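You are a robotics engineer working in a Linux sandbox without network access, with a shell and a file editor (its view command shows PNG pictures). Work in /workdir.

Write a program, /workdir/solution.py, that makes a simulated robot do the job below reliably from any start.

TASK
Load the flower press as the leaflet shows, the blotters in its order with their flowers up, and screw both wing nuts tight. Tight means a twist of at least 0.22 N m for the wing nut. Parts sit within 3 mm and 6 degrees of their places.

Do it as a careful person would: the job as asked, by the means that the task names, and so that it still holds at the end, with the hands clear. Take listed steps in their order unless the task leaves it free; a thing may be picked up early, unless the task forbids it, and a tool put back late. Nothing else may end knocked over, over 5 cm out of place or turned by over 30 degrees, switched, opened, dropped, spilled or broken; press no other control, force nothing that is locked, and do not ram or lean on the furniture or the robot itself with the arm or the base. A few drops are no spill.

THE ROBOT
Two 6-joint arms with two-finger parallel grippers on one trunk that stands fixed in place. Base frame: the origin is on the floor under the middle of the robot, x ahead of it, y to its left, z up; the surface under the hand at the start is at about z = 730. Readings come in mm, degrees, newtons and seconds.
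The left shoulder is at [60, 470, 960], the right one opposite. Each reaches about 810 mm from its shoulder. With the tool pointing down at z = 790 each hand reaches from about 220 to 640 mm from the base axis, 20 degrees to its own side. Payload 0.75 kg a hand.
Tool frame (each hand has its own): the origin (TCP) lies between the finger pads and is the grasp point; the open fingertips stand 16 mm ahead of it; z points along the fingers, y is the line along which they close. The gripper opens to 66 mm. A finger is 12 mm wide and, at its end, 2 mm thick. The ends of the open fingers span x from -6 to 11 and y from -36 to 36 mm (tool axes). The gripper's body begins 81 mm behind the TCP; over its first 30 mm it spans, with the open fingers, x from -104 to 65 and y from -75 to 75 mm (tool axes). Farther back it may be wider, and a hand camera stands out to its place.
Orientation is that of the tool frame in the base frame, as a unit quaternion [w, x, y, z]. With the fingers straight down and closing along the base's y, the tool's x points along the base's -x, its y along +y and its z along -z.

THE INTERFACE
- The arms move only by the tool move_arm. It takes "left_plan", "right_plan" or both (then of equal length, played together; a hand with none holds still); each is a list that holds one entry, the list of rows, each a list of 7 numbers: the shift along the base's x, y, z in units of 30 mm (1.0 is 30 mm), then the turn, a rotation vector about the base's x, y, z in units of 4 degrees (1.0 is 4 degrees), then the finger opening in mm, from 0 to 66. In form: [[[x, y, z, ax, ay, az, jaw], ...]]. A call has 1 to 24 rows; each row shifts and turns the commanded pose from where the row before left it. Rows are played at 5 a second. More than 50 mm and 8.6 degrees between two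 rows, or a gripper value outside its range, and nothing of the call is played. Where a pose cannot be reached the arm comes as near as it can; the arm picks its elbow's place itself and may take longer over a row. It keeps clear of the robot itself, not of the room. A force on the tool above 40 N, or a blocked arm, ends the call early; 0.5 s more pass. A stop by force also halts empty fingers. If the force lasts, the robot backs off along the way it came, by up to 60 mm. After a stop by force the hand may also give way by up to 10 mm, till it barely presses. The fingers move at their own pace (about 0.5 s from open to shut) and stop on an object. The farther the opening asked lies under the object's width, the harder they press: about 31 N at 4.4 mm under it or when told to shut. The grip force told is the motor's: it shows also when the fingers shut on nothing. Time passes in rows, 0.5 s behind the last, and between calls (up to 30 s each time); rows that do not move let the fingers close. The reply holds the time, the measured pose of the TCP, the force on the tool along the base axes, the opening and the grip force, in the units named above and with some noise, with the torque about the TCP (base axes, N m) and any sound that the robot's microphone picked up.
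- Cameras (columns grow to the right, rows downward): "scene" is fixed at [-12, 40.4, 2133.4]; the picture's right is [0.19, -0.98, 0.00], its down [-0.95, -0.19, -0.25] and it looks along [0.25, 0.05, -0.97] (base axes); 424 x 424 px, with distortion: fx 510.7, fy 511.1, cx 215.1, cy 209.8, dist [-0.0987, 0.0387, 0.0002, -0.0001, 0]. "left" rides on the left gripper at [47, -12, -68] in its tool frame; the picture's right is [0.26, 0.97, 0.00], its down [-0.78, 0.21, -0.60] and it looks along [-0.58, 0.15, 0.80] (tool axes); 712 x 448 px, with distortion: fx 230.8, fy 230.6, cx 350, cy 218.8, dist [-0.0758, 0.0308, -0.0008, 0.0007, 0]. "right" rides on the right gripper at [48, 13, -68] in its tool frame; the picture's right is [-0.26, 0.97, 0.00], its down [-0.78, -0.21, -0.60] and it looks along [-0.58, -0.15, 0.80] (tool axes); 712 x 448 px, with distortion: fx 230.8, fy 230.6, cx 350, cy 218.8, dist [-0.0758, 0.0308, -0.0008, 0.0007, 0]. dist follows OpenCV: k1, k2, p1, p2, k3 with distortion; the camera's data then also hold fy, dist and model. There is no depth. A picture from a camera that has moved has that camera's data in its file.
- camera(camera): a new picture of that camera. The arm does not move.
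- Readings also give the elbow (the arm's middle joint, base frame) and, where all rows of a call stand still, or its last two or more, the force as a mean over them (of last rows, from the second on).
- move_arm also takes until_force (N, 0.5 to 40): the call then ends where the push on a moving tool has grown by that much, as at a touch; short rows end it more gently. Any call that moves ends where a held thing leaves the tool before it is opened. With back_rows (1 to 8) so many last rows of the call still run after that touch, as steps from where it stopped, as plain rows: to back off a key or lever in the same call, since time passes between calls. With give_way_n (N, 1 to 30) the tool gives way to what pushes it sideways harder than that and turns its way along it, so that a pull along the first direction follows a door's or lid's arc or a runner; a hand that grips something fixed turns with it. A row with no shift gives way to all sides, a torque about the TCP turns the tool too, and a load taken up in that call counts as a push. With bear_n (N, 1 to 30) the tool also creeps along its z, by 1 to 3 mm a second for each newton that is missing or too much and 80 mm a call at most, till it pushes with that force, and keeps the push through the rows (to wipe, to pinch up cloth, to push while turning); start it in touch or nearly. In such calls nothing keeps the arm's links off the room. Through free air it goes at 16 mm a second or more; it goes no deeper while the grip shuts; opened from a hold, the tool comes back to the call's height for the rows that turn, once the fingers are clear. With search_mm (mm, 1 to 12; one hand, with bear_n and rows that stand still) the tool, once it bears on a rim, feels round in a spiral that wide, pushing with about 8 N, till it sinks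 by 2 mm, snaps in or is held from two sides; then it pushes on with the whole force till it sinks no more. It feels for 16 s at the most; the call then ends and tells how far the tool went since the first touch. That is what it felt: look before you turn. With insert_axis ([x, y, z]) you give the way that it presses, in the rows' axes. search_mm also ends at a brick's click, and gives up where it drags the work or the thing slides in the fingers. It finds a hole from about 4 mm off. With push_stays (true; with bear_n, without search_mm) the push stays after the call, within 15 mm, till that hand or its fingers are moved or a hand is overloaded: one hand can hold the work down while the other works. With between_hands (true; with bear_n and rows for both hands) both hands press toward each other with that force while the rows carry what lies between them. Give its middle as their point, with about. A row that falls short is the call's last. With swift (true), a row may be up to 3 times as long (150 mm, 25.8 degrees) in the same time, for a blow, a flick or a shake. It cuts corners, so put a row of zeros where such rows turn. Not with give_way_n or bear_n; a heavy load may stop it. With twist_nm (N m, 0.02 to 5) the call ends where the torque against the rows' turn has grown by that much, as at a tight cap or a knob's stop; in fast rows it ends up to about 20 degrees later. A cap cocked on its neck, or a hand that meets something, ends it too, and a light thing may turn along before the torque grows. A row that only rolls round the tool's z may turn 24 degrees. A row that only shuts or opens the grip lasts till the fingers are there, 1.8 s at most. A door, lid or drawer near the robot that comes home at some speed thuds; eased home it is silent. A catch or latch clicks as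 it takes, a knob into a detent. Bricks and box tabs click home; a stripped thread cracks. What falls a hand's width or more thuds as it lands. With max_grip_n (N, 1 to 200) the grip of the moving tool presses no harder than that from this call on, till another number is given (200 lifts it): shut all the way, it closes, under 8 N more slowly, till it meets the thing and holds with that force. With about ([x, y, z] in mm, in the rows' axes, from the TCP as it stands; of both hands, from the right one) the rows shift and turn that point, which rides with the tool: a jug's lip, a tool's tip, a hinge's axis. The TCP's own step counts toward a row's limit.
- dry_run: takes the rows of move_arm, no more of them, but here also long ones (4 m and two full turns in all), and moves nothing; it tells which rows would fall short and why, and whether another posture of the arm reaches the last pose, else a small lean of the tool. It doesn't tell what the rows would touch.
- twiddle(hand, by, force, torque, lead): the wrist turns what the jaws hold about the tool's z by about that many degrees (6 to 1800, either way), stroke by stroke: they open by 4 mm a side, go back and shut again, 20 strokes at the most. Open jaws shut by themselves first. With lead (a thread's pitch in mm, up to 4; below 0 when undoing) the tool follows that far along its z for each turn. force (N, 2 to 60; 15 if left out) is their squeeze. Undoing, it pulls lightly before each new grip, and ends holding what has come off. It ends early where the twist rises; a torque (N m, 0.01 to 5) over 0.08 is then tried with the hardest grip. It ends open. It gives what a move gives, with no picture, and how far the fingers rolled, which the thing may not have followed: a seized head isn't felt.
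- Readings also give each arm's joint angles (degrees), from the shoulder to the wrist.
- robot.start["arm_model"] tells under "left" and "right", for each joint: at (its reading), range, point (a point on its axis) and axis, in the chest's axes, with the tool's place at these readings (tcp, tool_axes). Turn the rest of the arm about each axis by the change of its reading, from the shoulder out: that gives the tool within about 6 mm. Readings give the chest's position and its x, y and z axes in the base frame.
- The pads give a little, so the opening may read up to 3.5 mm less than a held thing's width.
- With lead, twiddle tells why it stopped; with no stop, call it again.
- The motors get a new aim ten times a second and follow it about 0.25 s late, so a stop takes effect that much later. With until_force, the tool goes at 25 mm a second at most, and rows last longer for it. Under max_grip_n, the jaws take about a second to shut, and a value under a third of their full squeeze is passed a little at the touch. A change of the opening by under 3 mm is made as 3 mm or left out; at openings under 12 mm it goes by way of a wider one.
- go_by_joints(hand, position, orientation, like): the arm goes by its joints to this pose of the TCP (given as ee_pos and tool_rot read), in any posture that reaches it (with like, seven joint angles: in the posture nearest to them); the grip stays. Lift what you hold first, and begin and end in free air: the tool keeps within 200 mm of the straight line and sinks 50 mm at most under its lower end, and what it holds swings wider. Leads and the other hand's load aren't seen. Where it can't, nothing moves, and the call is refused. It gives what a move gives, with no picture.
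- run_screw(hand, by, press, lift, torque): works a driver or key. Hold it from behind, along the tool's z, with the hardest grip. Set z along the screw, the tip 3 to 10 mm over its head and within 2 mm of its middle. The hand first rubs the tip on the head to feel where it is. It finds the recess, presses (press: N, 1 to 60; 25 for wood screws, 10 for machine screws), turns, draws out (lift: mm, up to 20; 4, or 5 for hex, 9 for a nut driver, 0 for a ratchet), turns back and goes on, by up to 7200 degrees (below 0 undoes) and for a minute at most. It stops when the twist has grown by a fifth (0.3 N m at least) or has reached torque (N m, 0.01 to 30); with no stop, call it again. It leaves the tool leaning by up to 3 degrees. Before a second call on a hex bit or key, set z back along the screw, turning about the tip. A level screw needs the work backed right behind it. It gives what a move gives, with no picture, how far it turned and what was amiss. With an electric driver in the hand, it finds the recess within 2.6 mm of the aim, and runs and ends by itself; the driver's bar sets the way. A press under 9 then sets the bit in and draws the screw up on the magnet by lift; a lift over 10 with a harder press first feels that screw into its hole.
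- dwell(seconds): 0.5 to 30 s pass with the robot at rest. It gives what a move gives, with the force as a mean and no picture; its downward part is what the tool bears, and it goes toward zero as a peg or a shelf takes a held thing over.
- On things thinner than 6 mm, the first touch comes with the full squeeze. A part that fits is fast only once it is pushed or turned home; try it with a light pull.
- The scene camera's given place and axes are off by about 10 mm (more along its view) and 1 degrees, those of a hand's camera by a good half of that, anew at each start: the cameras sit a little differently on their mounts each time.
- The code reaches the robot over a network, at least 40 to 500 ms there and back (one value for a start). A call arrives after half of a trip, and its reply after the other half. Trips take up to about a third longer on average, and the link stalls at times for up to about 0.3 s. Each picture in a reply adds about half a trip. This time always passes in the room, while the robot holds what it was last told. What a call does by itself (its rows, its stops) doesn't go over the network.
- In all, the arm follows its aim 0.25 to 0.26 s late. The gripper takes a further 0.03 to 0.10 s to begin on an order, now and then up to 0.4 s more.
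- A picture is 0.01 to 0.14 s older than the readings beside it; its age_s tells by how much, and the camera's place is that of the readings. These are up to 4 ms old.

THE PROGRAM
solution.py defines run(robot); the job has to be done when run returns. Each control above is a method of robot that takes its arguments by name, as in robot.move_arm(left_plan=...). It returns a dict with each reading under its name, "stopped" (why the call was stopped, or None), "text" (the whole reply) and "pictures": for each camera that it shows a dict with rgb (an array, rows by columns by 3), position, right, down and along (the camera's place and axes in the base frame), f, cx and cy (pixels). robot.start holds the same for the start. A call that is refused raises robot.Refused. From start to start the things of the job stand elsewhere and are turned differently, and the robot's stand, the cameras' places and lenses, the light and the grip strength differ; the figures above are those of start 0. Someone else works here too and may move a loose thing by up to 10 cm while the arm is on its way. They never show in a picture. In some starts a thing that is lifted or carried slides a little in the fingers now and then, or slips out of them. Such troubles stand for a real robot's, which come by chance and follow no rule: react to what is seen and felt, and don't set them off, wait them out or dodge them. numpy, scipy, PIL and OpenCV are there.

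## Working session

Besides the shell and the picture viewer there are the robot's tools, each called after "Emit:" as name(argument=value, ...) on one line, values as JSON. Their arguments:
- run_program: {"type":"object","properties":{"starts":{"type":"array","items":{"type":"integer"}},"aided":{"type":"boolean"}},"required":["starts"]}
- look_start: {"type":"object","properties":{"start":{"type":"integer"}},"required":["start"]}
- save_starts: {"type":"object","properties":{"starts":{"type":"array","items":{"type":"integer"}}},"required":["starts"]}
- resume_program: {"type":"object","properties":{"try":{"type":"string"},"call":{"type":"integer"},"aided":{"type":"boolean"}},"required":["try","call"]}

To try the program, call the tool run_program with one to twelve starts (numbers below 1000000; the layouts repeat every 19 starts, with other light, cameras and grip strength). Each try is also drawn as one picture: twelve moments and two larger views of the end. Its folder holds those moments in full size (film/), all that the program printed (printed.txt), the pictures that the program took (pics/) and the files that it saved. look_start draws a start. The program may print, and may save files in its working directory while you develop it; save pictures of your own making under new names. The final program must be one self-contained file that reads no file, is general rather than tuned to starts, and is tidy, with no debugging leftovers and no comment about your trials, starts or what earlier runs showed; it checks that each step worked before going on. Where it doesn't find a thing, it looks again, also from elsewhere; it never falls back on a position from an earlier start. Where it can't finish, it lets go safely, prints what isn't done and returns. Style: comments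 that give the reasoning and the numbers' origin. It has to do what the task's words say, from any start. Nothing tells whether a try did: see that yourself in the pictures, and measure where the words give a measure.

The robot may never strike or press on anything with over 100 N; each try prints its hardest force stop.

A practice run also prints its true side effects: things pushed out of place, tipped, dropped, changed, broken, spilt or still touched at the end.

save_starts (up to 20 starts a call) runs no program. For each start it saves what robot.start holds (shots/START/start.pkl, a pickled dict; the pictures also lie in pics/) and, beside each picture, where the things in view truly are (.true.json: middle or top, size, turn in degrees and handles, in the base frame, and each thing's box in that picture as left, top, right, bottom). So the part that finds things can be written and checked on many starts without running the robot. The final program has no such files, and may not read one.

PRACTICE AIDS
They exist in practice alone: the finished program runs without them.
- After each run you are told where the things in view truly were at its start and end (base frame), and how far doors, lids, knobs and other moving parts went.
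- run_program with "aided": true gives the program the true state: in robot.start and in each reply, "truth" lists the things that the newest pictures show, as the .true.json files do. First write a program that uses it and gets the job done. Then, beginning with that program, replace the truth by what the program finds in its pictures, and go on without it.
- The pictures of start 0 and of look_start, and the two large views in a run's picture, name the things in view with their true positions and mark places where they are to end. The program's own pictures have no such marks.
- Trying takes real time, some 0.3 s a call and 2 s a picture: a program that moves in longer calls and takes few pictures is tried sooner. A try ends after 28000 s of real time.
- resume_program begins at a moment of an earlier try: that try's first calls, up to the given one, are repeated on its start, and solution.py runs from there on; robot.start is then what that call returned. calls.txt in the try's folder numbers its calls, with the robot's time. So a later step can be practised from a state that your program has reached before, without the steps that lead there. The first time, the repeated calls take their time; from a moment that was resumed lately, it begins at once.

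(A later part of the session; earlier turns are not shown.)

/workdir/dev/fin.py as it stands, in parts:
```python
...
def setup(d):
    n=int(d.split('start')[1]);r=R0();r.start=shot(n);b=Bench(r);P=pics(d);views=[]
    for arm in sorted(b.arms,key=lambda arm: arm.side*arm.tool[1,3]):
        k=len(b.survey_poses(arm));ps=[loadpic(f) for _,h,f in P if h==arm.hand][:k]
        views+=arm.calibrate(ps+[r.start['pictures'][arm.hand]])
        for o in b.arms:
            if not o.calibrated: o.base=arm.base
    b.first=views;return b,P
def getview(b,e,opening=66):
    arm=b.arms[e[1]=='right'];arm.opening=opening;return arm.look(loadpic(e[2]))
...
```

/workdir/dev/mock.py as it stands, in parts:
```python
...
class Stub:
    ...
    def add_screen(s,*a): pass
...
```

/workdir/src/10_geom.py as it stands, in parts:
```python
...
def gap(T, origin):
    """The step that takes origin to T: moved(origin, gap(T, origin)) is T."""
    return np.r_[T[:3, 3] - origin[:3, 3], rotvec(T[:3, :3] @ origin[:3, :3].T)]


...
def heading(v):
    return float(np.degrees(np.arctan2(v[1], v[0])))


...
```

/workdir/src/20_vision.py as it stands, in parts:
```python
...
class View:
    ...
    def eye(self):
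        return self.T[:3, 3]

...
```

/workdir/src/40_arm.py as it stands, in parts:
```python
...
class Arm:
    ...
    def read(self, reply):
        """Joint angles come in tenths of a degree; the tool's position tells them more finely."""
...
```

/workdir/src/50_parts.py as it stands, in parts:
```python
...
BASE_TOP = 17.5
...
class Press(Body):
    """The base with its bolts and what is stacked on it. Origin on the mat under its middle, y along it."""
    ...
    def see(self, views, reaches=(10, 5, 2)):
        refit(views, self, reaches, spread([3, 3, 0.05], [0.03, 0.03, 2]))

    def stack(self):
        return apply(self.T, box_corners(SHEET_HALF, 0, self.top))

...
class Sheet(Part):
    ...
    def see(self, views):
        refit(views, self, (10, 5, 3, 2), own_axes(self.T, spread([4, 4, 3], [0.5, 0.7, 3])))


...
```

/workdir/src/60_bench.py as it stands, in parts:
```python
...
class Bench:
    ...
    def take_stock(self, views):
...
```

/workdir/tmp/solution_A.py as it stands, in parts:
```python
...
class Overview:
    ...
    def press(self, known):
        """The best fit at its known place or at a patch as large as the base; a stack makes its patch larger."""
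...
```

Emit:
run_program(starts=[581,584,587,588,586,571,573,574,575,577,579,585])

```text
start 581: the program ran to its end; ended at 1680 s after 1061 calls; force stops 0; side effects: none; picture: runs/043_start581/film.png
truly, at the start (base frame, mm): corrugated card middle [355.0, 360.0, 751.0], turned -90.0 degrees; white blotter middle [439.0, -200.0, 751.0], turned -90.0 degrees; corrugated card middle [521.0, 360.0, 751.0], turned -90.0 degrees; pink blotter middle [605.0, -200.0, 751.0], turned -90.0 degrees; corrugated card middle [356.0, -200.0, 751.0], turned -90.0 degrees; blue blotter middle [438.0, 360.0, 751.0], turned -90.0 degrees; corrugated card middle [604.0, 360.0, 751.0], turned -90.0 degrees; press top board middle [522.0, -200.0, 755.0], turned -90.0 degrees; washer middle [375.0, 195.0, 748.0], turned -90.0 degrees; washer middle [375.0, -35.0, 748.0], turned -90.0 degrees; wing nut middle [621.0, 50.0, 746.0], turned 21.0 degrees; wing nut middle [584.0, 190.0, 746.0], turned -43.0 degrees; press base middle [500.0, 80.0, 774.0], turned -90.0 degrees; green craft board middle [480.0, 80.0, 739.0], turned -90.0 degrees
truly, at the end (base frame, mm): corrugated card middle [501.0, 79.0, 781.0], turned -89.0 degrees; white blotter middle [501.0, 79.0, 763.0], turned -89.0 degrees; corrugated card middle [500.0, 79.0, 759.0], turned -89.0 degrees; pink blotter middle [500.0, 79.0, 770.0], turned -89.0 degrees; corrugated card middle [501.0, 79.0, 774.0], turned -89.0 degrees; blue blotter middle [501.0, 79.0, 778.0], turned -89.0 degrees; corrugated card middle [500.0, 79.0, 766.0], turned -89.0 degrees; press top board middle [500.0, 80.0, 789.0], turned -90.0 degrees; washer middle [500.0, 155.0, 797.0], turned -38.0 degrees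; washer middle [500.0, 3.0, 797.0], turned -131.0 degrees; wing nut middle [501.0, 155.0, 808.0], turned 176.0 degrees; wing nut middle [501.0, 3.0, 808.0], turned 158.0 degrees; teal painting shirt middle [572.0, -679.0, 762.0], its own corners (two of the hem, then the upper outer ends) [[651.0, -674.0, 731.0], [579.0, -683.0, 731.0], [523.0, -581.0, 731.0], [627.0, -756.0, 731.0]], the middle of its top edge [488.0, -657.0, 735.0], 20% lying open
Looking again, because the left arm was stopped: stopped in row 8 (left hand): the held thing left the tool; the commanded pose is now the measured one.
A wing nut is tight, at 0.36 N m.
A wing nut is tight, at 0.33 N m.

start 584: the program ran to its end; ended at 1580 s after 949 calls; force stops 0; side effects: none; picture: runs/043_start584/film.png
truly, at the start (base frame, mm): corrugated card middle [305.0, 310.0, 751.0], turned -90.0 degrees; white blotter middle [389.0, -250.0, 751.0], turned -90.0 degrees; corrugated card middle [471.0, 310.0, 751.0], turned -90.0 degrees; pink blotter middle [555.0, -250.0, 751.0], turned -90.0 degrees; corrugated card middle [306.0, -250.0, 751.0], turned -90.0 degrees; blue blotter middle [388.0, 310.0, 751.0], turned -90.0 degrees; corrugated card middle [554.0, 310.0, 751.0], turned -90.0 degrees; press top board middle [472.0, -250.0, 755.0], turned -90.0 degrees; washer middle [325.0, 145.0, 748.0], turned -90.0 degrees; washer middle [325.0, -85.0, 748.0], turned -90.0 degrees; wing nut middle [556.0, 163.0, 746.0], turned 132.0 degrees; wing nut middle [251.0, 212.0, 737.0], turned 94.0 degrees; press base middle [450.0, 30.0, 774.0], turned -90.0 degrees; green craft board middle [430.0, 30.0, 739.0], turned -90.0 degrees
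truly, at the end (base frame, mm): corrugated card middle [450.0, 29.0, 781.0], turned -89.0 degrees; white blotter middle [449.0, 28.0, 763.0], turned -89.0 degrees; corrugated card middle [448.0, 30.0, 759.0], turned -90.0 degrees; pink blotter middle [449.0, 30.0, 770.0], turned -90.0 degrees; corrugated card middle [449.0, 28.0, 774.0], turned -90.0 degrees; blue blotter middle [448.0, 29.0, 778.0], turned -89.0 degrees; corrugated card middle [449.0, 30.0, 766.0], turned -90.0 degrees; press top board middle [449.0, 29.0, 789.0], turned -90.0 degrees; washer middle [448.0, 105.0, 797.0], turned -35.0 degrees; washer middle [449.0, -47.0, 797.0], turned -134.0 degrees; wing nut middle [448.0, 105.0, 808.0], turned 138.0 degrees; wing nut middle [450.0, -47.0, 808.0], turned 47.0 degrees; teal painting shirt middle [522.0, -729.0, 762.0], its own corners (two of the hem, then the upper outer ends) [[601.0, -724.0, 731.0], [529.0, -733.0, 731.0], [473.0, -631.0, 731.0], [577.0, -806.0, 731.0]], the middle of its top edge [438.0, -707.0, 735.0], 20% lying open
A wing nut is tight, at 0.38 N m.
A wing nut is tight, at 0.35 N m.

start 587: the program ran to its end; ended at 1904 s after 1104 calls; force stops 0; side effects: none; picture: runs/043_start587/film.png
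truly, at the start (base frame, mm): corrugated card middle [306.0, 410.0, 751.0], turned -90.0 degrees; white blotter middle [389.0, -150.0, 751.0], turned -90.0 degrees; corrugated card middle [472.0, 410.0, 751.0], turned -90.0 degrees; pink blotter middle [554.0, -150.0, 751.0], turned -90.0 degrees; corrugated card middle [306.0, -150.0, 751.0], turned -90.0 degrees; blue blotter middle [389.0, 410.0, 751.0], turned -90.0 degrees; corrugated card middle [555.0, 410.0, 751.0], turned -90.0 degrees; press top board middle [472.0, -150.0, 755.0], turned -90.0 degrees; washer middle [325.0, 245.0, 748.0], turned -90.0 degrees; washer middle [325.0, 15.0, 748.0], turned -90.0 degrees; wing nut middle [488.0, -3.0, 746.0], turned 175.0 degrees; wing nut middle [361.0, 156.0, 746.0], turned 36.0 degrees; press base middle [450.0, 130.0, 774.0], turned -90.0 degrees; green craft board middle [430.0, 130.0, 739.0], turned -90.0 degrees
truly, at the end (base frame, mm): corrugated card middle [448.0, 129.0, 781.0], turned -90.0 degrees; white blotter middle [448.0, 129.0, 763.0], turned -90.0 degrees; corrugated card middle [448.0, 129.0, 759.0], turned -90.0 degrees; pink blotter middle [448.0, 128.0, 770.0], turned -90.0 degrees; corrugated card middle [448.0, 128.0, 774.0], turned -90.0 degrees; blue blotter middle [448.0, 129.0, 778.0], turned -90.0 degrees; corrugated card middle [448.0, 129.0, 766.0], turned -90.0 degrees; press top board middle [449.0, 128.0, 789.0], turned -90.0 degrees; washer middle [448.0, 204.0, 797.0], turned -39.0 degrees; washer middle [449.0, 52.0, 797.0], turned -37.0 degrees; wing nut middle [449.0, 52.0, 808.0], turned -47.0 degrees; wing nut middle [448.0, 204.0, 808.0], turned 153.0 degrees
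Looking again, because the right arm was stopped: stopped in row 7 (right hand): the held thing left the tool; the commanded pose is now the measured one.
Looking again, because the left arm was stopped: stopped in row 8 (left hand): the held thing left the tool; the commanded pose is now the measured one.
Looking again, because the left arm was stopped: stopped in row 6 (left hand): the held thing left the tool; the commanded pose is now the measured one.
Looking again, because the left arm was stopped: stopped in row 5 (left hand): the held thing left the tool; the commanded pose is now the measured one.
A wing nut is tight, at 0.36 N m.
A wing nut is tight, at 0.34 N m.

start 588: the program ran to its end; ended at 1656 s after 967 calls; force stops 0; side effects: none; picture: runs/043_start588/film.png
truly, at the start (base frame, mm): corrugated card middle [256.0, 410.0, 751.0], turned -90.0 degrees; white blotter middle [339.0, -150.0, 751.0], turned -90.0 degrees; corrugated card middle [422.0, 410.0, 751.0], turned -90.0 degrees; pink blotter middle [505.0, -150.0, 751.0], turned -90.0 degrees; corrugated card middle [256.0, -150.0, 751.0], turned -90.0 degrees; blue blotter middle [339.0, 410.0, 751.0], turned -90.0 degrees; corrugated card middle [505.0, 410.0, 751.0], turned -90.0 degrees; press top board middle [422.0, -150.0, 755.0], turned -90.0 degrees; washer middle [275.0, 245.0, 748.0], turned -90.0 degrees; washer middle [275.0, 15.0, 748.0], turned -90.0 degrees; wing nut middle [204.0, 192.0, 738.0], turned 64.0 degrees; wing nut middle [511.0, 252.0, 746.0], turned 130.0 degrees; press base middle [400.0, 130.0, 774.0], turned -90.0 degrees; green craft board middle [380.0, 130.0, 739.0], turned -90.0 degrees
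truly, at the end (base frame, mm): corrugated card middle [401.0, 128.0, 774.0], turned -90.0 degrees; white blotter middle [400.0, 128.0, 763.0], turned -90.0 degrees; corrugated card middle [400.0, 128.0, 759.0], turned -90.0 degrees; pink blotter middle [400.0, 128.0, 770.0], turned -90.0 degrees; corrugated card middle [401.0, 128.0, 781.0], turned -90.0 degrees; blue blotter middle [401.0, 128.0, 778.0], turned -90.0 degrees; corrugated card middle [401.0, 128.0, 766.0], turned -90.0 degrees; press top board middle [401.0, 129.0, 789.0], turned -90.0 degrees; washer middle [400.0, 205.0, 797.0], turned -34.0 degrees; washer middle [400.0, 52.0, 797.0], turned -47.0 degrees; wing nut middle [400.0, 52.0, 808.0], turned 159.0 degrees; wing nut middle [400.0, 204.0, 808.0], turned 164.0 degrees
A wing nut is tight, at 0.33 N m.
A wing nut is tight, at 0.39 N m.

start 586: the program ran to its end; ended at 1700 s after 1117 calls; force stops 0; side effects: none; picture: runs/043_start586/film.png
truly, at the start (base frame, mm): corrugated card middle [255.0, 310.0, 751.0], turned -90.0 degrees; white blotter middle [339.0, -250.0, 751.0], turned -90.0 degrees; corrugated card middle [421.0, 310.0, 751.0], turned -90.0 degrees; pink blotter middle [505.0, -250.0, 751.0], turned -90.0 degrees; corrugated card middle [256.0, -250.0, 751.0], turned -90.0 degrees; blue blotter middle [338.0, 310.0, 751.0], turned -90.0 degrees; corrugated card middle [504.0, 310.0, 751.0], turned -90.0 degrees; press top board middle [422.0, -250.0, 755.0], turned -90.0 degrees; washer middle [275.0, 145.0, 748.0], turned -90.0 degrees; washer middle [275.0, -85.0, 748.0], turned -90.0 degrees; wing nut middle [287.0, 24.0, 746.0], turned -134.0 degrees; wing nut middle [334.0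, 78.0, 746.0], turned -61.0 degrees; press base middle [400.0, 30.0, 774.0], turned -90.0 degrees; green craft board middle [380.0, 30.0, 739.0], turned -90.0 degrees; flower press leaflet middle [719.0, 71.0, 863.0], turned -94.0 degrees
truly, at the end (base frame, mm): corrugated card middle [403.0, 31.0, 781.0], turned -89.0 degrees; white blotter middle [403.0, 31.0, 763.0], turned -89.0 degrees; corrugated card middle [404.0, 32.0, 759.0], turned -89.0 degrees; pink blotter middle [403.0, 31.0, 770.0], turned -89.0 degrees; corrugated card middle [403.0, 31.0, 774.0], turned -89.0 degrees; blue blotter middle [403.0, 31.0, 778.0], turned -89.0 degrees; corrugated card middle [403.0, 32.0, 766.0], turned -89.0 degrees; press top board middle [403.0, 31.0, 789.0], turned -89.0 degrees; washer middle [401.0, 107.0, 797.0], turned -43.0 degrees; washer middle [403.0, -45.0, 797.0], turned -123.0 degrees; wing nut middle [404.0, -45.0, 808.0], turned 60.0 degrees; wing nut middle [402.0, 107.0, 808.0], turned 135.0 degrees
Looking again, because the right arm was stopped: stopped in row 9 (right hand): the held thing left the tool; the commanded pose is now the measured one.
Looking again, because the right arm was stopped: stopped in row 8 (right hand): the held thing left the tool; the commanded pose is now the measured one.
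A wing nut is tight, at 0.32 N m.
A wing nut is tight, at 0.32 N m.
Looking again, because the press doesn't stay in its place.

start 571: the program ran to its end; ended at 1213 s after 815 calls; force stops 0; side effects: none; picture: runs/043_start571/film.png
truly, at the start (base frame, mm): corrugated card middle [255.0, 310.0, 751.0], turned -90.0 degrees; white blotter middle [339.0, -250.0, 751.0], turned -90.0 degrees; corrugated card middle [421.0, 310.0, 751.0], turned -90.0 degrees; pink blotter middle [505.0, -250.0, 751.0], turned -90.0 degrees; corrugated card middle [256.0, -250.0, 751.0], turned -90.0 degrees; blue blotter middle [338.0, 310.0, 751.0], turned -90.0 degrees; corrugated card middle [504.0, 310.0, 751.0], turned -90.0 degrees; press top board middle [422.0, -250.0, 755.0], turned -90.0 degrees; washer middle [275.0, 145.0, 748.0], turned -90.0 degrees; washer middle [275.0, -85.0, 748.0], turned -90.0 degrees; wing nut middle [229.0, 60.0, 746.0], turned 161.0 degrees; wing nut middle [472.0, 39.0, 746.0], turned 166.0 degrees; press base middle [400.0, 30.0, 774.0], turned -90.0 degrees; green craft board middle [380.0, 30.0, 739.0], turned -90.0 degrees
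truly, at the end (base frame, mm): corrugated card middle [398.0, 30.0, 781.0], turned -90.0 degrees; white blotter middle [399.0, 29.0, 763.0], turned -90.0 degrees; corrugated card middle [399.0, 31.0, 759.0], turned -90.0 degrees; pink blotter middle [399.0, 29.0, 770.0], turned -90.0 degrees; corrugated card middle [398.0, 30.0, 774.0], turned -90.0 degrees; blue blotter middle [400.0, 30.0, 778.0], turned -90.0 degrees; corrugated card middle [399.0, 31.0, 766.0], turned -90.0 degrees; press top board middle [399.0, 30.0, 789.0], turned -90.0 degrees; washer middle [398.0, 106.0, 797.0], turned -45.0 degrees; washer middle [398.0, -46.0, 797.0], turned -125.0 degrees; wing nut middle [399.0, 106.0, 808.0], turned 135.0 degrees; wing nut middle [399.0, -46.0, 808.0], turned 57.0 degrees; teal painting shirt middle [472.0, -729.0, 762.0], its own corners (two of the hem, then the upper outer ends) [[551.0, -724.0, 731.0], [479.0, -733.0, 731.0], [423.0, -631.0, 731.0], [527.0, -806.0, 731.0]], the middle of its top edge [388.0, -707.0, 735.0], 20% lying open
A wing nut is tight, at 0.36 N m.
A wing nut is tight, at 0.34 N m.

start 573: the program ran to its end; ended at 1253 s after 890 calls; force stops 0; side effects: none; picture: runs/043_start573/film.png
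truly, at the start (base frame, mm): corrugated card middle [305.0, 310.0, 751.0], turned -90.0 degrees; white blotter middle [389.0, -250.0, 751.0], turned -90.0 degrees; corrugated card middle [471.0, 310.0, 751.0], turned -90.0 degrees; pink blotter middle [555.0, -250.0, 751.0], turned -90.0 degrees; corrugated card middle [306.0, -250.0, 751.0], turned -90.0 degrees; blue blotter middle [388.0, 310.0, 751.0], turned -90.0 degrees; corrugated card middle [554.0, 310.0, 751.0], turned -90.0 degrees; press top board middle [472.0, -250.0, 755.0], turned -90.0 degrees; washer middle [325.0, 145.0, 748.0], turned -90.0 degrees; washer middle [325.0, -85.0, 748.0], turned -90.0 degrees; wing nut middle [561.0, 152.0, 746.0], turned 23.0 degrees; wing nut middle [466.0, -104.0, 746.0], turned -32.0 degrees; press base middle [450.0, 30.0, 774.0], turned -90.0 degrees; green craft board middle [430.0, 30.0, 739.0], turned -90.0 degrees; flower press leaflet middle [742.0, 53.0, 863.0], turned -97.0 degrees
truly, at the end (base frame, mm): corrugated card middle [451.0, 32.0, 781.0], turned -90.0 degrees; white blotter middle [450.0, 30.0, 763.0], turned -90.0 degrees; corrugated card middle [450.0, 32.0, 759.0], turned -90.0 degrees; pink blotter middle [451.0, 30.0, 770.0], turned -90.0 degrees; corrugated card middle [451.0, 32.0, 774.0], turned -90.0 degrees; blue blotter middle [452.0, 31.0, 778.0], turned -90.0 degrees; corrugated card middle [451.0, 32.0, 766.0], turned -90.0 degrees; press top board middle [452.0, 32.0, 789.0], turned -90.0 degrees; washer middle [451.0, 107.0, 797.0], turned -41.0 degrees; washer middle [451.0, -45.0, 797.0], turned -126.0 degrees; wing nut middle [451.0, 107.0, 808.0], turned 141.0 degrees; wing nut middle [451.0, -45.0, 808.0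], turned -116.0 degrees; teal painting shirt middle [522.0, -729.0, 762.0], its own corners (two of the hem, then the upper outer ends) [[601.0, -724.0, 731.0], [529.0, -733.0, 731.0], [473.0, -631.0, 731.0], [577.0, -806.0, 731.0]], the middle of its top edge [438.0, -707.0, 735.0], 20% lying open
A wing nut is tight, at 0.33 N m.
A wing nut is tight, at 0.32 N m.

start 574: the program ran to its end; ended at 1588 s after 891 calls; force stops 0; side effects: none; picture: runs/043_start574/film.png
truly, at the start (base frame, mm): corrugated card middle [306.0, 310.0, 751.0], turned -90.0 degrees; white blotter middle [389.0, -250.0, 751.0], turned -90.0 degrees; corrugated card middle [472.0, 310.0, 751.0], turned -90.0 degrees; pink blotter middle [555.0, -250.0, 751.0], turned -90.0 degrees; corrugated card middle [306.0, -250.0, 751.0], turned -90.0 degrees; blue blotter middle [389.0, 310.0, 751.0], turned -90.0 degrees; corrugated card middle [555.0, 310.0, 751.0], turned -90.0 degrees; press top board middle [472.0, -250.0, 755.0], turned -90.0 degrees; washer middle [325.0, 145.0, 748.0], turned -90.0 degrees; washer middle [325.0, -85.0, 748.0], turned -90.0 degrees; wing nut middle [429.0, -115.0, 746.0], turned -53.0 degrees; wing nut middle [542.0, 168.0, 746.0], turned 110.0 degrees; press base middle [450.0, 30.0, 774.0], turned -90.0 degrees; green craft board middle [430.0, 30.0, 739.0], turned -90.0 degrees
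truly, at the end (base frame, mm): corrugated card middle [449.0, 31.0, 781.0], turned -91.0 degrees; white blotter middle [448.0, 30.0, 763.0], turned -91.0 degrees; corrugated card middle [448.0, 31.0, 759.0], turned -91.0 degrees; pink blotter middle [448.0, 29.0, 770.0], turned -91.0 degrees; corrugated card middle [449.0, 29.0, 774.0], turned -91.0 degrees; blue blotter middle [448.0, 31.0, 778.0], turned -91.0 degrees; corrugated card middle [448.0, 30.0, 766.0], turned -91.0 degrees; press top board middle [448.0, 30.0, 789.0], turned -91.0 degrees; washer middle [450.0, 107.0, 797.0], turned -37.0 degrees; washer middle [447.0, -46.0, 797.0], turned -130.0 degrees; wing nut middle [447.0, -46.0, 808.0], turned -164.0 degrees; wing nut middle [450.0, 106.0, 808.0], turned 141.0 degrees; teal painting shirt middle [522.0, -729.0, 762.0], its own corners (two of the hem, then the upper outer ends) [[601.0, -725.0, 731.0], [529.0, -733.0, 731.0], [473.0, -631.0, 731.0], [577.0, -806.0, 731.0]], the middle of its top edge [438.0, -707.0, 735.0], 20% lying open
A wing nut is tight, at 0.35 N m.
A wing nut is tight, at 0.34 N m.

start 575: the program ran to its end; ended at 1359 s after 951 calls; force stops 0; side effects: none; picture: runs/043_start575/film.png
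truly, at the start (base frame, mm): corrugated card middle [305.0, 310.0, 751.0], turned -90.0 degrees; white blotter middle [389.0, -250.0, 751.0], turned -90.0 degrees; corrugated card middle [471.0, 310.0, 751.0], turned -90.0 degrees; pink blotter middle [555.0, -250.0, 751.0], turned -90.0 degrees; corrugated card middle [306.0, -250.0, 751.0], turned -90.0 degrees; blue blotter middle [388.0, 310.0, 751.0], turned -90.0 degrees; corrugated card middle [554.0, 310.0, 751.0], turned -90.0 degrees; press top board middle [472.0, -250.0, 755.0], turned -90.0 degrees; washer middle [325.0, 145.0, 748.0], turned -90.0 degrees; washer middle [325.0, -85.0, 748.0], turned -90.0 degrees; wing nut middle [563.0, -25.0, 746.0], turned -77.0 degrees; wing nut middle [592.0, -106.0, 746.0], turned 38.0 degrees; press base middle [450.0, 30.0, 774.0], turned -90.0 degrees; green craft board middle [430.0, 30.0, 739.0], turned -90.0 degrees
truly, at the end (base frame, mm): corrugated card middle [449.0, 31.0, 781.0], turned -90.0 degrees; white blotter middle [451.0, 31.0, 763.0], turned -90.0 degrees; corrugated card middle [450.0, 31.0, 759.0], turned -90.0 degrees; pink blotter middle [451.0, 31.0, 770.0], turned -90.0 degrees; corrugated card middle [450.0, 30.0, 774.0], turned -89.0 degrees; blue blotter middle [449.0, 30.0, 778.0], turned -89.0 degrees; corrugated card middle [449.0, 31.0, 766.0], turned -90.0 degrees; press top board middle [450.0, 31.0, 789.0], turned -90.0 degrees; washer middle [449.0, 107.0, 797.0], turned -38.0 degrees; washer middle [450.0, -45.0, 797.0], turned -132.0 degrees; wing nut middle [450.0, -45.0, 808.0], turned -132.0 degrees; wing nut middle [449.0, 107.0, 808.0], turned -36.0 degrees; teal painting shirt middle [522.0, -729.0, 762.0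], its own corners (two of the hem, then the upper outer ends) [[601.0, -724.0, 731.0], [529.0, -733.0, 731.0], [473.0, -631.0, 731.0], [577.0, -806.0, 731.0]], the middle of its top edge [438.0, -707.0, 735.0], 20% lying open
Looking again, because the wing nut isn't where it was.
A wing nut is tight, at 0.33 N m.
A wing nut is tight, at 0.32 N m.

start 577: the program ran to its end; ended at 1537 s after 876 calls; force stops 0; side effects: none; picture: runs/043_start577/film.png
truly, at the start (base frame, mm): corrugated card middle [306.0, 310.0, 751.0], turned -90.0 degrees; white blotter middle [389.0, -250.0, 751.0], turned -90.0 degrees; corrugated card middle [472.0, 310.0, 751.0], turned -90.0 degrees; pink blotter middle [555.0, -250.0, 751.0], turned -90.0 degrees; corrugated card middle [306.0, -250.0, 751.0], turned -90.0 degrees; blue blotter middle [389.0, 310.0, 751.0], turned -90.0 degrees; corrugated card middle [555.0, 310.0, 751.0], turned -90.0 degrees; press top board middle [472.0, -250.0, 755.0], turned -90.0 degrees; washer middle [325.0, 145.0, 748.0], turned -90.0 degrees; washer middle [325.0, -85.0, 748.0], turned -90.0 degrees; wing nut middle [256.0, 14.0, 738.0], turned 119.0 degrees; wing nut middle [385.0, 188.0, 746.0], turned 66.0 degrees; press base middle [450.0, 30.0, 774.0], turned -90.0 degrees; green craft board middle [430.0, 30.0, 739.0], turned -90.0 degrees
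truly, at the end (base frame, mm): corrugated card middle [450.0, 30.0, 781.0], turned -89.0 degrees; white blotter middle [449.0, 29.0, 763.0], turned -89.0 degrees; corrugated card middle [449.0, 30.0, 759.0], turned -89.0 degrees; pink blotter middle [449.0, 29.0, 770.0], turned -89.0 degrees; corrugated card middle [450.0, 29.0, 774.0], turned -89.0 degrees; blue blotter middle [449.0, 30.0, 778.0], turned -89.0 degrees; corrugated card middle [449.0, 31.0, 766.0], turned -89.0 degrees; press top board middle [449.0, 30.0, 789.0], turned -89.0 degrees; washer middle [450.0, 106.0, 797.0], turned -36.0 degrees; washer middle [452.0, -46.0, 797.0], turned -122.0 degrees; wing nut middle [452.0, -46.0, 808.0], turned 58.0 degrees; wing nut middle [450.0, 106.0, 808.0], turned 145.0 degrees; teal painting shirt middle [522.0, -729.0, 762.0], its own corners (two of the hem, then the upper outer ends) [[601.0, -725.0, 731.0], [529.0, -733.0, 731.0], [473.0, -631.0, 731.0], [577.0, -806.0, 731.0]], the middle of its top edge [438.0, -707.0, 735.0], 20% lying open
Looking again, because the fingers missed the wing nut.
A wing nut is tight, at 0.33 N m.
A wing nut is tight, at 0.37 N m.

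start 579: the program ran to its end; ended at 1495 s after 952 calls; force stops 0; side effects: none; picture: runs/043_start579/film.png
truly, at the start (base frame, mm): corrugated card middle [305.0, 310.0, 751.0], turned -90.0 degrees; white blotter middle [389.0, -250.0, 751.0], turned -90.0 degrees; corrugated card middle [471.0, 310.0, 751.0], turned -90.0 degrees; pink blotter middle [555.0, -250.0, 751.0], turned -90.0 degrees; corrugated card middle [306.0, -250.0, 751.0], turned -90.0 degrees; blue blotter middle [388.0, 310.0, 751.0], turned -90.0 degrees; corrugated card middle [554.0, 310.0, 751.0], turned -90.0 degrees; press top board middle [472.0, -250.0, 755.0], turned -90.0 degrees; washer middle [325.0, 145.0, 748.0], turned -90.0 degrees; washer middle [325.0, -85.0, 748.0], turned -90.0 degrees; wing nut middle [470.0, -129.0, 746.0], turned 147.0 degrees; wing nut middle [471.0, 193.0, 746.0], turned 9.0 degrees; press base middle [450.0, 30.0, 774.0], turned -90.0 degrees; green craft board middle [430.0, 30.0, 739.0], turned -90.0 degrees
truly, at the end (base frame, mm): corrugated card middle [448.0, 30.0, 781.0], turned -90.0 degrees; white blotter middle [447.0, 31.0, 763.0], turned -90.0 degrees; corrugated card middle [447.0, 31.0, 759.0], turned -90.0 degrees; pink blotter middle [447.0, 29.0, 770.0], turned -90.0 degrees; corrugated card middle [447.0, 29.0, 774.0], turned -90.0 degrees; blue blotter middle [447.0, 30.0, 778.0], turned -90.0 degrees; corrugated card middle [447.0, 31.0, 766.0], turned -90.0 degrees; press top board middle [447.0, 30.0, 789.0], turned -90.0 degrees; washer middle [447.0, 106.0, 797.0], turned -41.0 degrees; washer middle [447.0, -46.0, 797.0], turned -131.0 degrees; wing nut middle [448.0, -46.0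, 808.0], turned -126.0 degrees; wing nut middle [448.0, 106.0, 808.0], turned 143.0 degrees; teal painting shirt middle [522.0, -729.0, 762.0], its own corners (two of the hem, then the upper outer ends) [[601.0, -724.0, 731.0], [529.0, -733.0, 731.0], [473.0, -631.0, 731.0], [577.0, -806.0, 731.0]], the middle of its top edge [438.0, -707.0, 735.0], 20% lying open
A wing nut is tight, at 0.34 N m.
A wing nut is tight, at 0.33 N m.

start 585: the program ran to its end; ended at 1713 s after 947 calls; force stops 0; side effects: none; picture: runs/043_start585/film.png
truly, at the start (base frame, mm): corrugated card middle [355.0, 360.0, 751.0], turned -90.0 degrees; white blotter middle [439.0, -200.0, 751.0], turned -90.0 degrees; corrugated card middle [521.0, 360.0, 751.0], turned -90.0 degrees; pink blotter middle [605.0, -200.0, 751.0], turned -90.0 degrees; corrugated card middle [356.0, -200.0, 751.0], turned -90.0 degrees; blue blotter middle [438.0, 360.0, 751.0], turned -90.0 degrees; corrugated card middle [604.0, 360.0, 751.0], turned -90.0 degrees; press top board middle [522.0, -200.0, 755.0], turned -90.0 degrees; washer middle [375.0, 195.0, 748.0], turned -90.0 degrees; washer middle [375.0, -35.0, 748.0], turned -90.0 degrees; wing nut middle [421.0, 160.0, 746.0], turned 132.0 degrees; wing nut middle [600.0, 234.0, 746.0], turned 75.0 degrees; press base middle [500.0, 80.0, 774.0], turned -90.0 degrees; green craft board middle [480.0, 80.0, 739.0], turned -90.0 degrees
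truly, at the end (base frame, mm): corrugated card middle [500.0, 81.0, 781.0], turned -89.0 degrees; white blotter middle [499.0, 81.0, 763.0], turned -89.0 degrees; corrugated card middle [498.0, 81.0, 759.0], turned -89.0 degrees; pink blotter middle [498.0, 81.0, 770.0], turned -89.0 degrees; corrugated card middle [499.0, 81.0, 774.0], turned -89.0 degrees; blue blotter middle [498.0, 81.0, 778.0], turned -89.0 degrees; corrugated card middle [498.0, 81.0, 766.0], turned -89.0 degrees; press top board middle [498.0, 82.0, 789.0], turned -90.0 degrees; washer middle [498.0, 157.0, 797.0], turned -35.0 degrees; washer middle [500.0, 5.0, 797.0], turned -127.0 degrees; wing nut middle [499.0, 5.0, 808.0], turned 157.0 degrees; wing nut middle [498.0, 157.0, 808.0], turned 171.0 degrees; teal painting shirt middle [572.0, -679.0, 762.0], its own corners (two of the hem, then the upper outer ends) [[651.0, -674.0, 731.0], [579.0, -683.0, 731.0], [523.0, -581.0, 731.0], [627.0, -756.0, 731.0]], the middle of its top edge [488.0, -657.0, 735.0], 20% lying open
A wing nut is tight, at 0.35 N m.
A wing nut is tight, at 0.33 N m.
```

View /workdir/runs/043_start587/film.png

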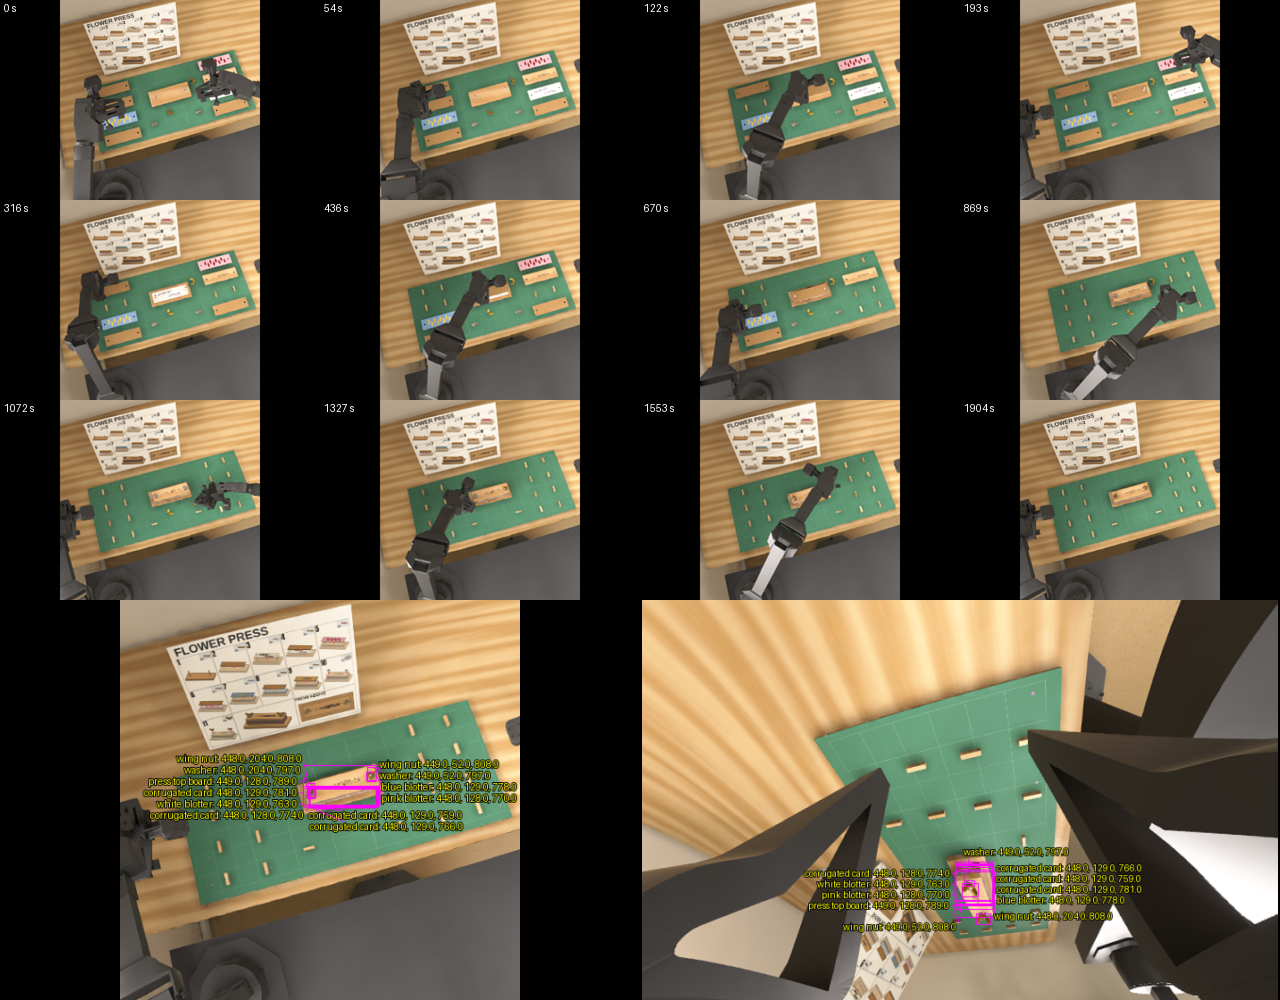

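View /workdir/runs/043_start586/film.png

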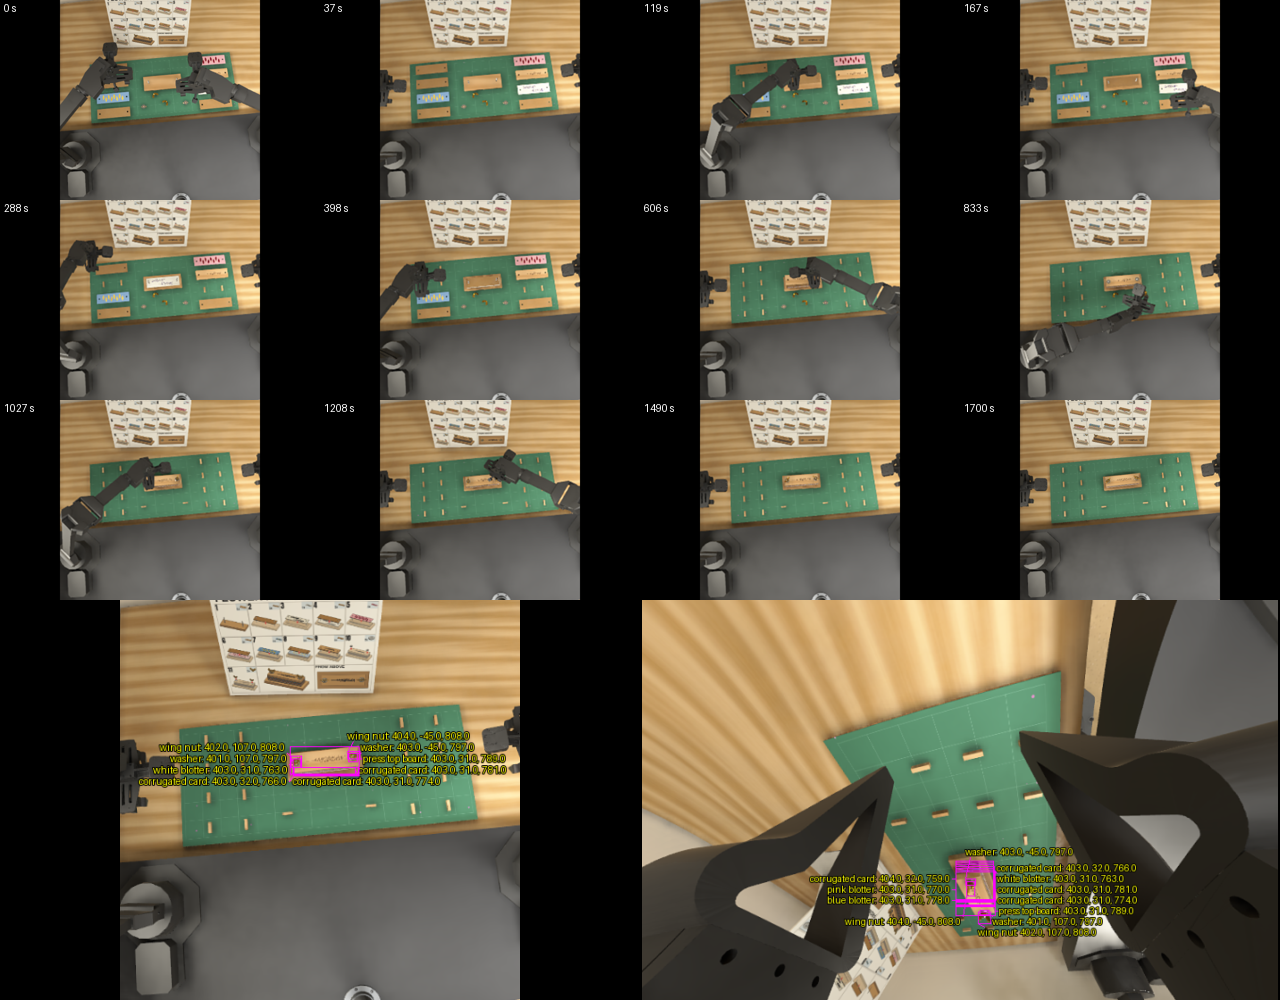

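```bash
cd /workdir; cp solution.py tmp/solution_B.py; cp -r src tmp/src_B; ls runs/043_start586 | head; ls runs/043_start586/pics | wc -l; grep -n "left the tool" runs/043_start58[167]/calls.txt | cut -c1-260; cat dev/fin.py
```

```text
calls.txt
film
film.png
pics
printed.txt
solution.py
554
exec(open('/workdir/dev/lib.py').read())
def note(*a): pass
def keep(*a): pass
class R0:
    class Refused(Exception): pass
def pics(d):
    fs=sorted(glob.glob('/workdir/runs/%s/pics/*.png'%d),key=lambda f:int(os.path.basename(f).split('_')[0]))
    return [(int(os.path.basename(f).split('_')[0]),f[:-4].split('_')[-1],f) for f in fs if not os.path.basename(f).startswith('000')]
def setup(d):
    n=int(d.split('start')[1]);r=R0();r.start=shot(n);b=Bench(r);P=pics(d);views=[]
    for arm in sorted(b.arms,key=lambda arm: arm.side*arm.tool[1,3]):
        k=len(b.survey_poses(arm));ps=[loadpic(f) for _,h,f in P if h==arm.hand][:k]
        views+=arm.calibrate(ps+[r.start['pictures'][arm.hand]])
        for o in b.arms:
            if not o.calibrated: o.base=arm.base
    b.first=views;return b,P
def getview(b,e,opening=66):
    arm=b.arms[e[1]=='right'];arm.opening=opening;return arm.look(loadpic(e[2]))
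def thumbs(es,cols,fn,s=.45):
    ims=[]
    for n,h,f in es:
        im=cv2.resize(cv2.imread(f),None,fx=s,fy=s,interpolation=cv2.INTER_AREA);cv2.putText(im,'%d %s'%(n,h[0]),(4,14),0,.5,(0,0,255),2);ims.append(im)
    sheet(ims,cols,fn)
```

```bash
cd /workdir; ls runs/038_start391/film; head -5 runs/043_start586/calls.txt | cut -c1-220; tail -150 runs/043_start586/calls.txt | cut -c1-150 | awk 'NR%6==0'; cat runs/043_start586/printed.txt
```

```text
00_0s.png
01_52s.png
02_124s.png
03_201s.png
04_283s.png
05_444s.png
06_615s.png
07_895s.png
08_1052s.png
09_1304s.png
10_1522s.png
11_1797s.png
1 1.7 s move_arm
2 2.6 s go_by_joints
3 3.7 s move_arm
4 4.5 s move_arm
5 5.4 s go_by_joints
973 1469.9 s camera
979 1479.5 s camera
985 1498.7 s move_arm
991 1505.7 s move_arm
997 1513.3 s move_arm
1003 1519.2 s move_arm
1009 1527.1 s camera
1015 1533.4 s move_arm
1021 1542.5 s move_arm
1027 1551.0 s camera
1033 1560.7 s camera
1039 1574.8 s move_arm
1045 1584.3 s move_arm
1051 1596.8 s move_arm
1057 1606.4 s move_arm
1063 1619.0 s move_arm
1069 1628.6 s move_arm
1075 1642.4 s move_arm
1081 1650.2 s move_arm
1087 1658.2 s camera
1093 1664.6 s move_arm
1099 1672.4 s move_arm
1105 1679.3 s move_arm
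1111 1686.9 s move_arm
1117 1700.1 s move_arm
Looking again, because the right arm was stopped: stopped in row 9 (right hand): the held thing left the tool; the commanded pose is now the measured one.
Looking again, because the right arm was stopped: stopped in row 8 (right hand): the held thing left the tool; the commanded pose is now the measured one.
A wing nut is tight, at 0.32 N m.
A wing nut is tight, at 0.32 N m.
Looking again, because the press doesn't stay in its place.
```

View /workdir/runs/038_start391/film.png

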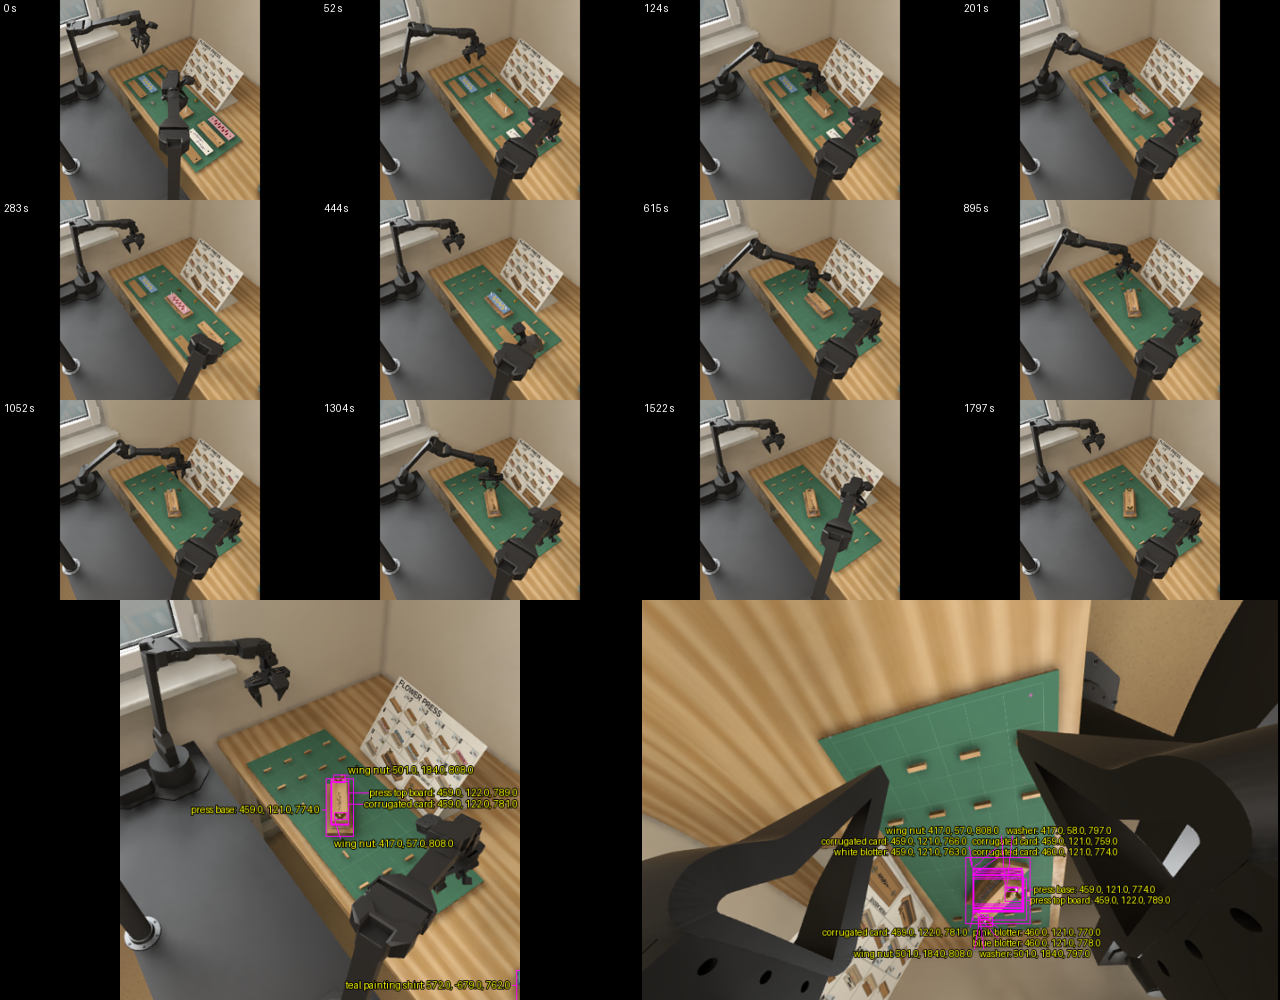

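Emit:
save_starts(starts=[586,579,587,573,585,581])

```text
shots/586: start.pkl, pics/000_scene.true.json, pics/000_right.true.json, pics/000_left.true.json
shots/579: start.pkl, pics/000_scene.true.json, pics/000_right.true.json, pics/000_left.true.json
shots/587: start.pkl, pics/000_scene.true.json, pics/000_right.true.json, pics/000_left.true.json
shots/573: start.pkl, pics/000_scene.true.json, pics/000_right.true.json, pics/000_left.true.json
shots/585: start.pkl, pics/000_scene.true.json, pics/000_right.true.json, pics/000_left.true.json
shots/581: start.pkl, pics/000_scene.true.json, pics/000_right.true.json, pics/000_left.true.json
```

```bash
cd /workdir; cat > tmp/sb.py <<'EOF'
import sys
exec(open('/workdir/dev/fin.py').read())
d=sys.argv[1];N=int(sys.argv[2])
b,P=setup(d);b.take_stock(b.first)
home=b.press_home;print('home',home[:3,3].round(1),round(heading(home[:3,0]),1))
b.press.top=BASE_TOP+4*4+3*3.4+12
cur=b.press.T
for e in P[-N:]:
    v=getview(b,e)
    p=Press(cur);p.top=b.press.top
    v.add_screen(p.stack(),p)
    p.see([v]);p.see([v])
    g=gap(p.T,home)
    print(e[0],e[1],v.locked,'eye',v.eye.round(),'off',g[[0,1,5]].round(1),p.seen,p.expected)
    if p.share>.7 and p.seen>30: cur=p.T
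EOF
timeout 200 python3 tmp/sb.py 043_start586 40 > tmp/sb586.txt 2>&1 &
timeout 200 python3 tmp/sb.py 043_start579 18 > tmp/sb579.txt 2>&1; wait; cat tmp/sb586.txt tmp/sb579.txt
```

```text
home [20.2  0.1  0.1] 0.0
1024 left True eye [  0. 333. 254.] off [ 4.4  5.5 -1.3] 119 138
1027 left True eye [-109.  106.  265.] off [ 4.8  6.1 -1.2] 76 118
1031 right True eye [-177. -199.  323.] off [ 4.8  7.3 -1.2] 40 43
1034 right True eye [  20. -198.  295.] off [ 5.5  6.  -1.3] 55 55
1037 right True eye [   1. -335.  254.] off [ 4.8  6.  -1.1] 88 138
1040 right True eye [-109. -106.  264.] off [ 4.8  5.6 -1.2] 77 114
1046 left True eye [-26. -33. 179.] off [ 4.8  6.8 -1.3] 44 74
1048 left True eye [ 35. -32. 136.] off [ 5.2  7.9 -1.3] 38 99
1055 left True eye [-26. -35. 180.] off [3.9 3.5 0.4] 44 74
1058 left True eye [-25. -36. 179.] off [3.9 3.5 0.4] 44 74
1060 left True eye [ 35. -34. 136.] off [4.2 4.2 0.4] 39 99
1068 left True eye [-26. -38. 181.] off [3.3 3.4 0.7] 45 76
1071 left True eye [-25. -35. 179.] off [3.3 3.4 0.7] 43 74
1073 left True eye [ 34. -37. 137.] off [3.7 4.4 0.7] 39 99
1081 left True eye [-25. -37. 180.] off [3.3 3.2 0.7] 44 74
1086 left True eye [-203.  174.  324.] off [3.7 0.5 0.7] 31 40
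1089 left True eye [ -7. 173. 294.] off [3.9 1.8 0.9] 74 88
1092 left True eye [-24. 308. 255.] off [3.4 1.7 0.8] 120 138
1095 left True eye [-133.   79.  263.] off [3.3 2.4 0.7] 77 116
1100 right True eye [-203. -225.  323.] off [3.3 3.5 0.7] 25 25
1103 right True eye [  -8. -224.  293.] off [3.8 2.1 0.6] 56 63
1106 right True eye [ -22. -361.  255.] off [3.6 2.2 0.7] 97 138
1109 right True eye [-132. -133.  265.] off [3.4 2.  0.7] 77 108
1112 right True eye [-203. -225.  323.] off [3.2 3.3 0.5] 24 24
1115 right True eye [  -5. -221.  294.] off [3.9 2.1 0.7] 63 63
1118 right True eye [ -24. -360.  255.] off [3.8 2.3 0.8] 91 138
1121 right True eye [-132. -133.  263.] off [3.4 2.  0.7] 78 107
1125 left True eye [-204.  175.  328.] off [3.6 0.5 0.9] 32 42
1128 left True eye [ -6. 175. 292.] off [3.9 1.8 0.9] 72 83
1131 left True eye [-23. 307. 256.] off [3.4 1.8 0.8] 120 138
1134 left True eye [-135.   80.  264.] off [3.2 2.4 0.7] 77 115
1138 left True eye [-25. -39. 180.] off [3.2 3.1 0.7] 45 75
1140 left True eye [ 35. -37. 136.] off [3.6 4.  0.7] 39 99
1148 left True eye [-28. -35. 179.] off [2.6 3.7 0.8] 44 72
1151 left True eye [-26. -35. 179.] off [2.6 3.9 0.8] 43 74
1153 left True eye [ 33. -34. 137.] off [2.9 4.6 0.9] 39 99
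1162 left True eye [-27. -36. 180.] off [2.4 3.4 0.7] 43 72
1165 left True eye [-26. -35. 180.] off [2.4 3.2 0.7] 44 75
1167 left True eye [ 33. -35. 136.] off [2.7 4.4 0.7] 39 99
1174 left True eye [-26. -40. 180.] off [2.9 2.  0.6] 44 75
home [20.   0.1  0.1] 0.0
940 left True eye [  0. 110. 150.] off [-5.4 -1.9 -5. ] 24 101
944 left True eye [-179.  201.  324.] off [-1.1 -3.9 -2.5] 12 30
947 left True eye [ 18. 201. 293.] off [-10.4  -2.2  -8.2] 49 49
951 left True eye [ -0. 334. 255.] off [-10.9  -2.5  -8.4] 87 138
954 left True eye [-111.  105.  266.] off [-11.1  -1.9  -8.4] 77 117
958 right True eye [-177. -200.  323.] off [-11.1  -1.6  -8.4] 64 92
961 right True eye [  19. -200.  294.] off [-10.4  -2.1  -8.5] 51 51
964 right True eye [   0. -335.  255.] off [-11.3  -2.1  -8.2] 123 138
967 right True eye [-111. -107.  263.] off [-11.   -2.2  -8.5] 73 117
971 left True eye [-49.  68. 191.] off [-11.1  -1.9  -8.4] 62 110
973 left True eye [ 12.  62. 147.] off [-11.2  -2.1  -8.4] 78 111
981 left True eye [-50.  60. 191.] off [-2.2 -3.6 -0.4] 64 113
984 left True eye [-49.  59. 193.] off [-2.2 -3.6 -0.5] 60 110
986 left True eye [ 11.  60. 147.] off [-2.2 -5.2 -0.5] 94 111
994 left True eye [-49.  60. 191.] off [-0.8 -3.2 -0.7] 61 109
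998 left True eye [-48.  60. 191.] off [-0.8 -3.2 -0.6] 63 111
1000 left True eye [ 12.  59. 147.] off [-0.8 -5.  -0.7] 94 111
1009 left True eye [-51.  64. 190.] off [-1.9 -0.4 -0.1] 66 113
```

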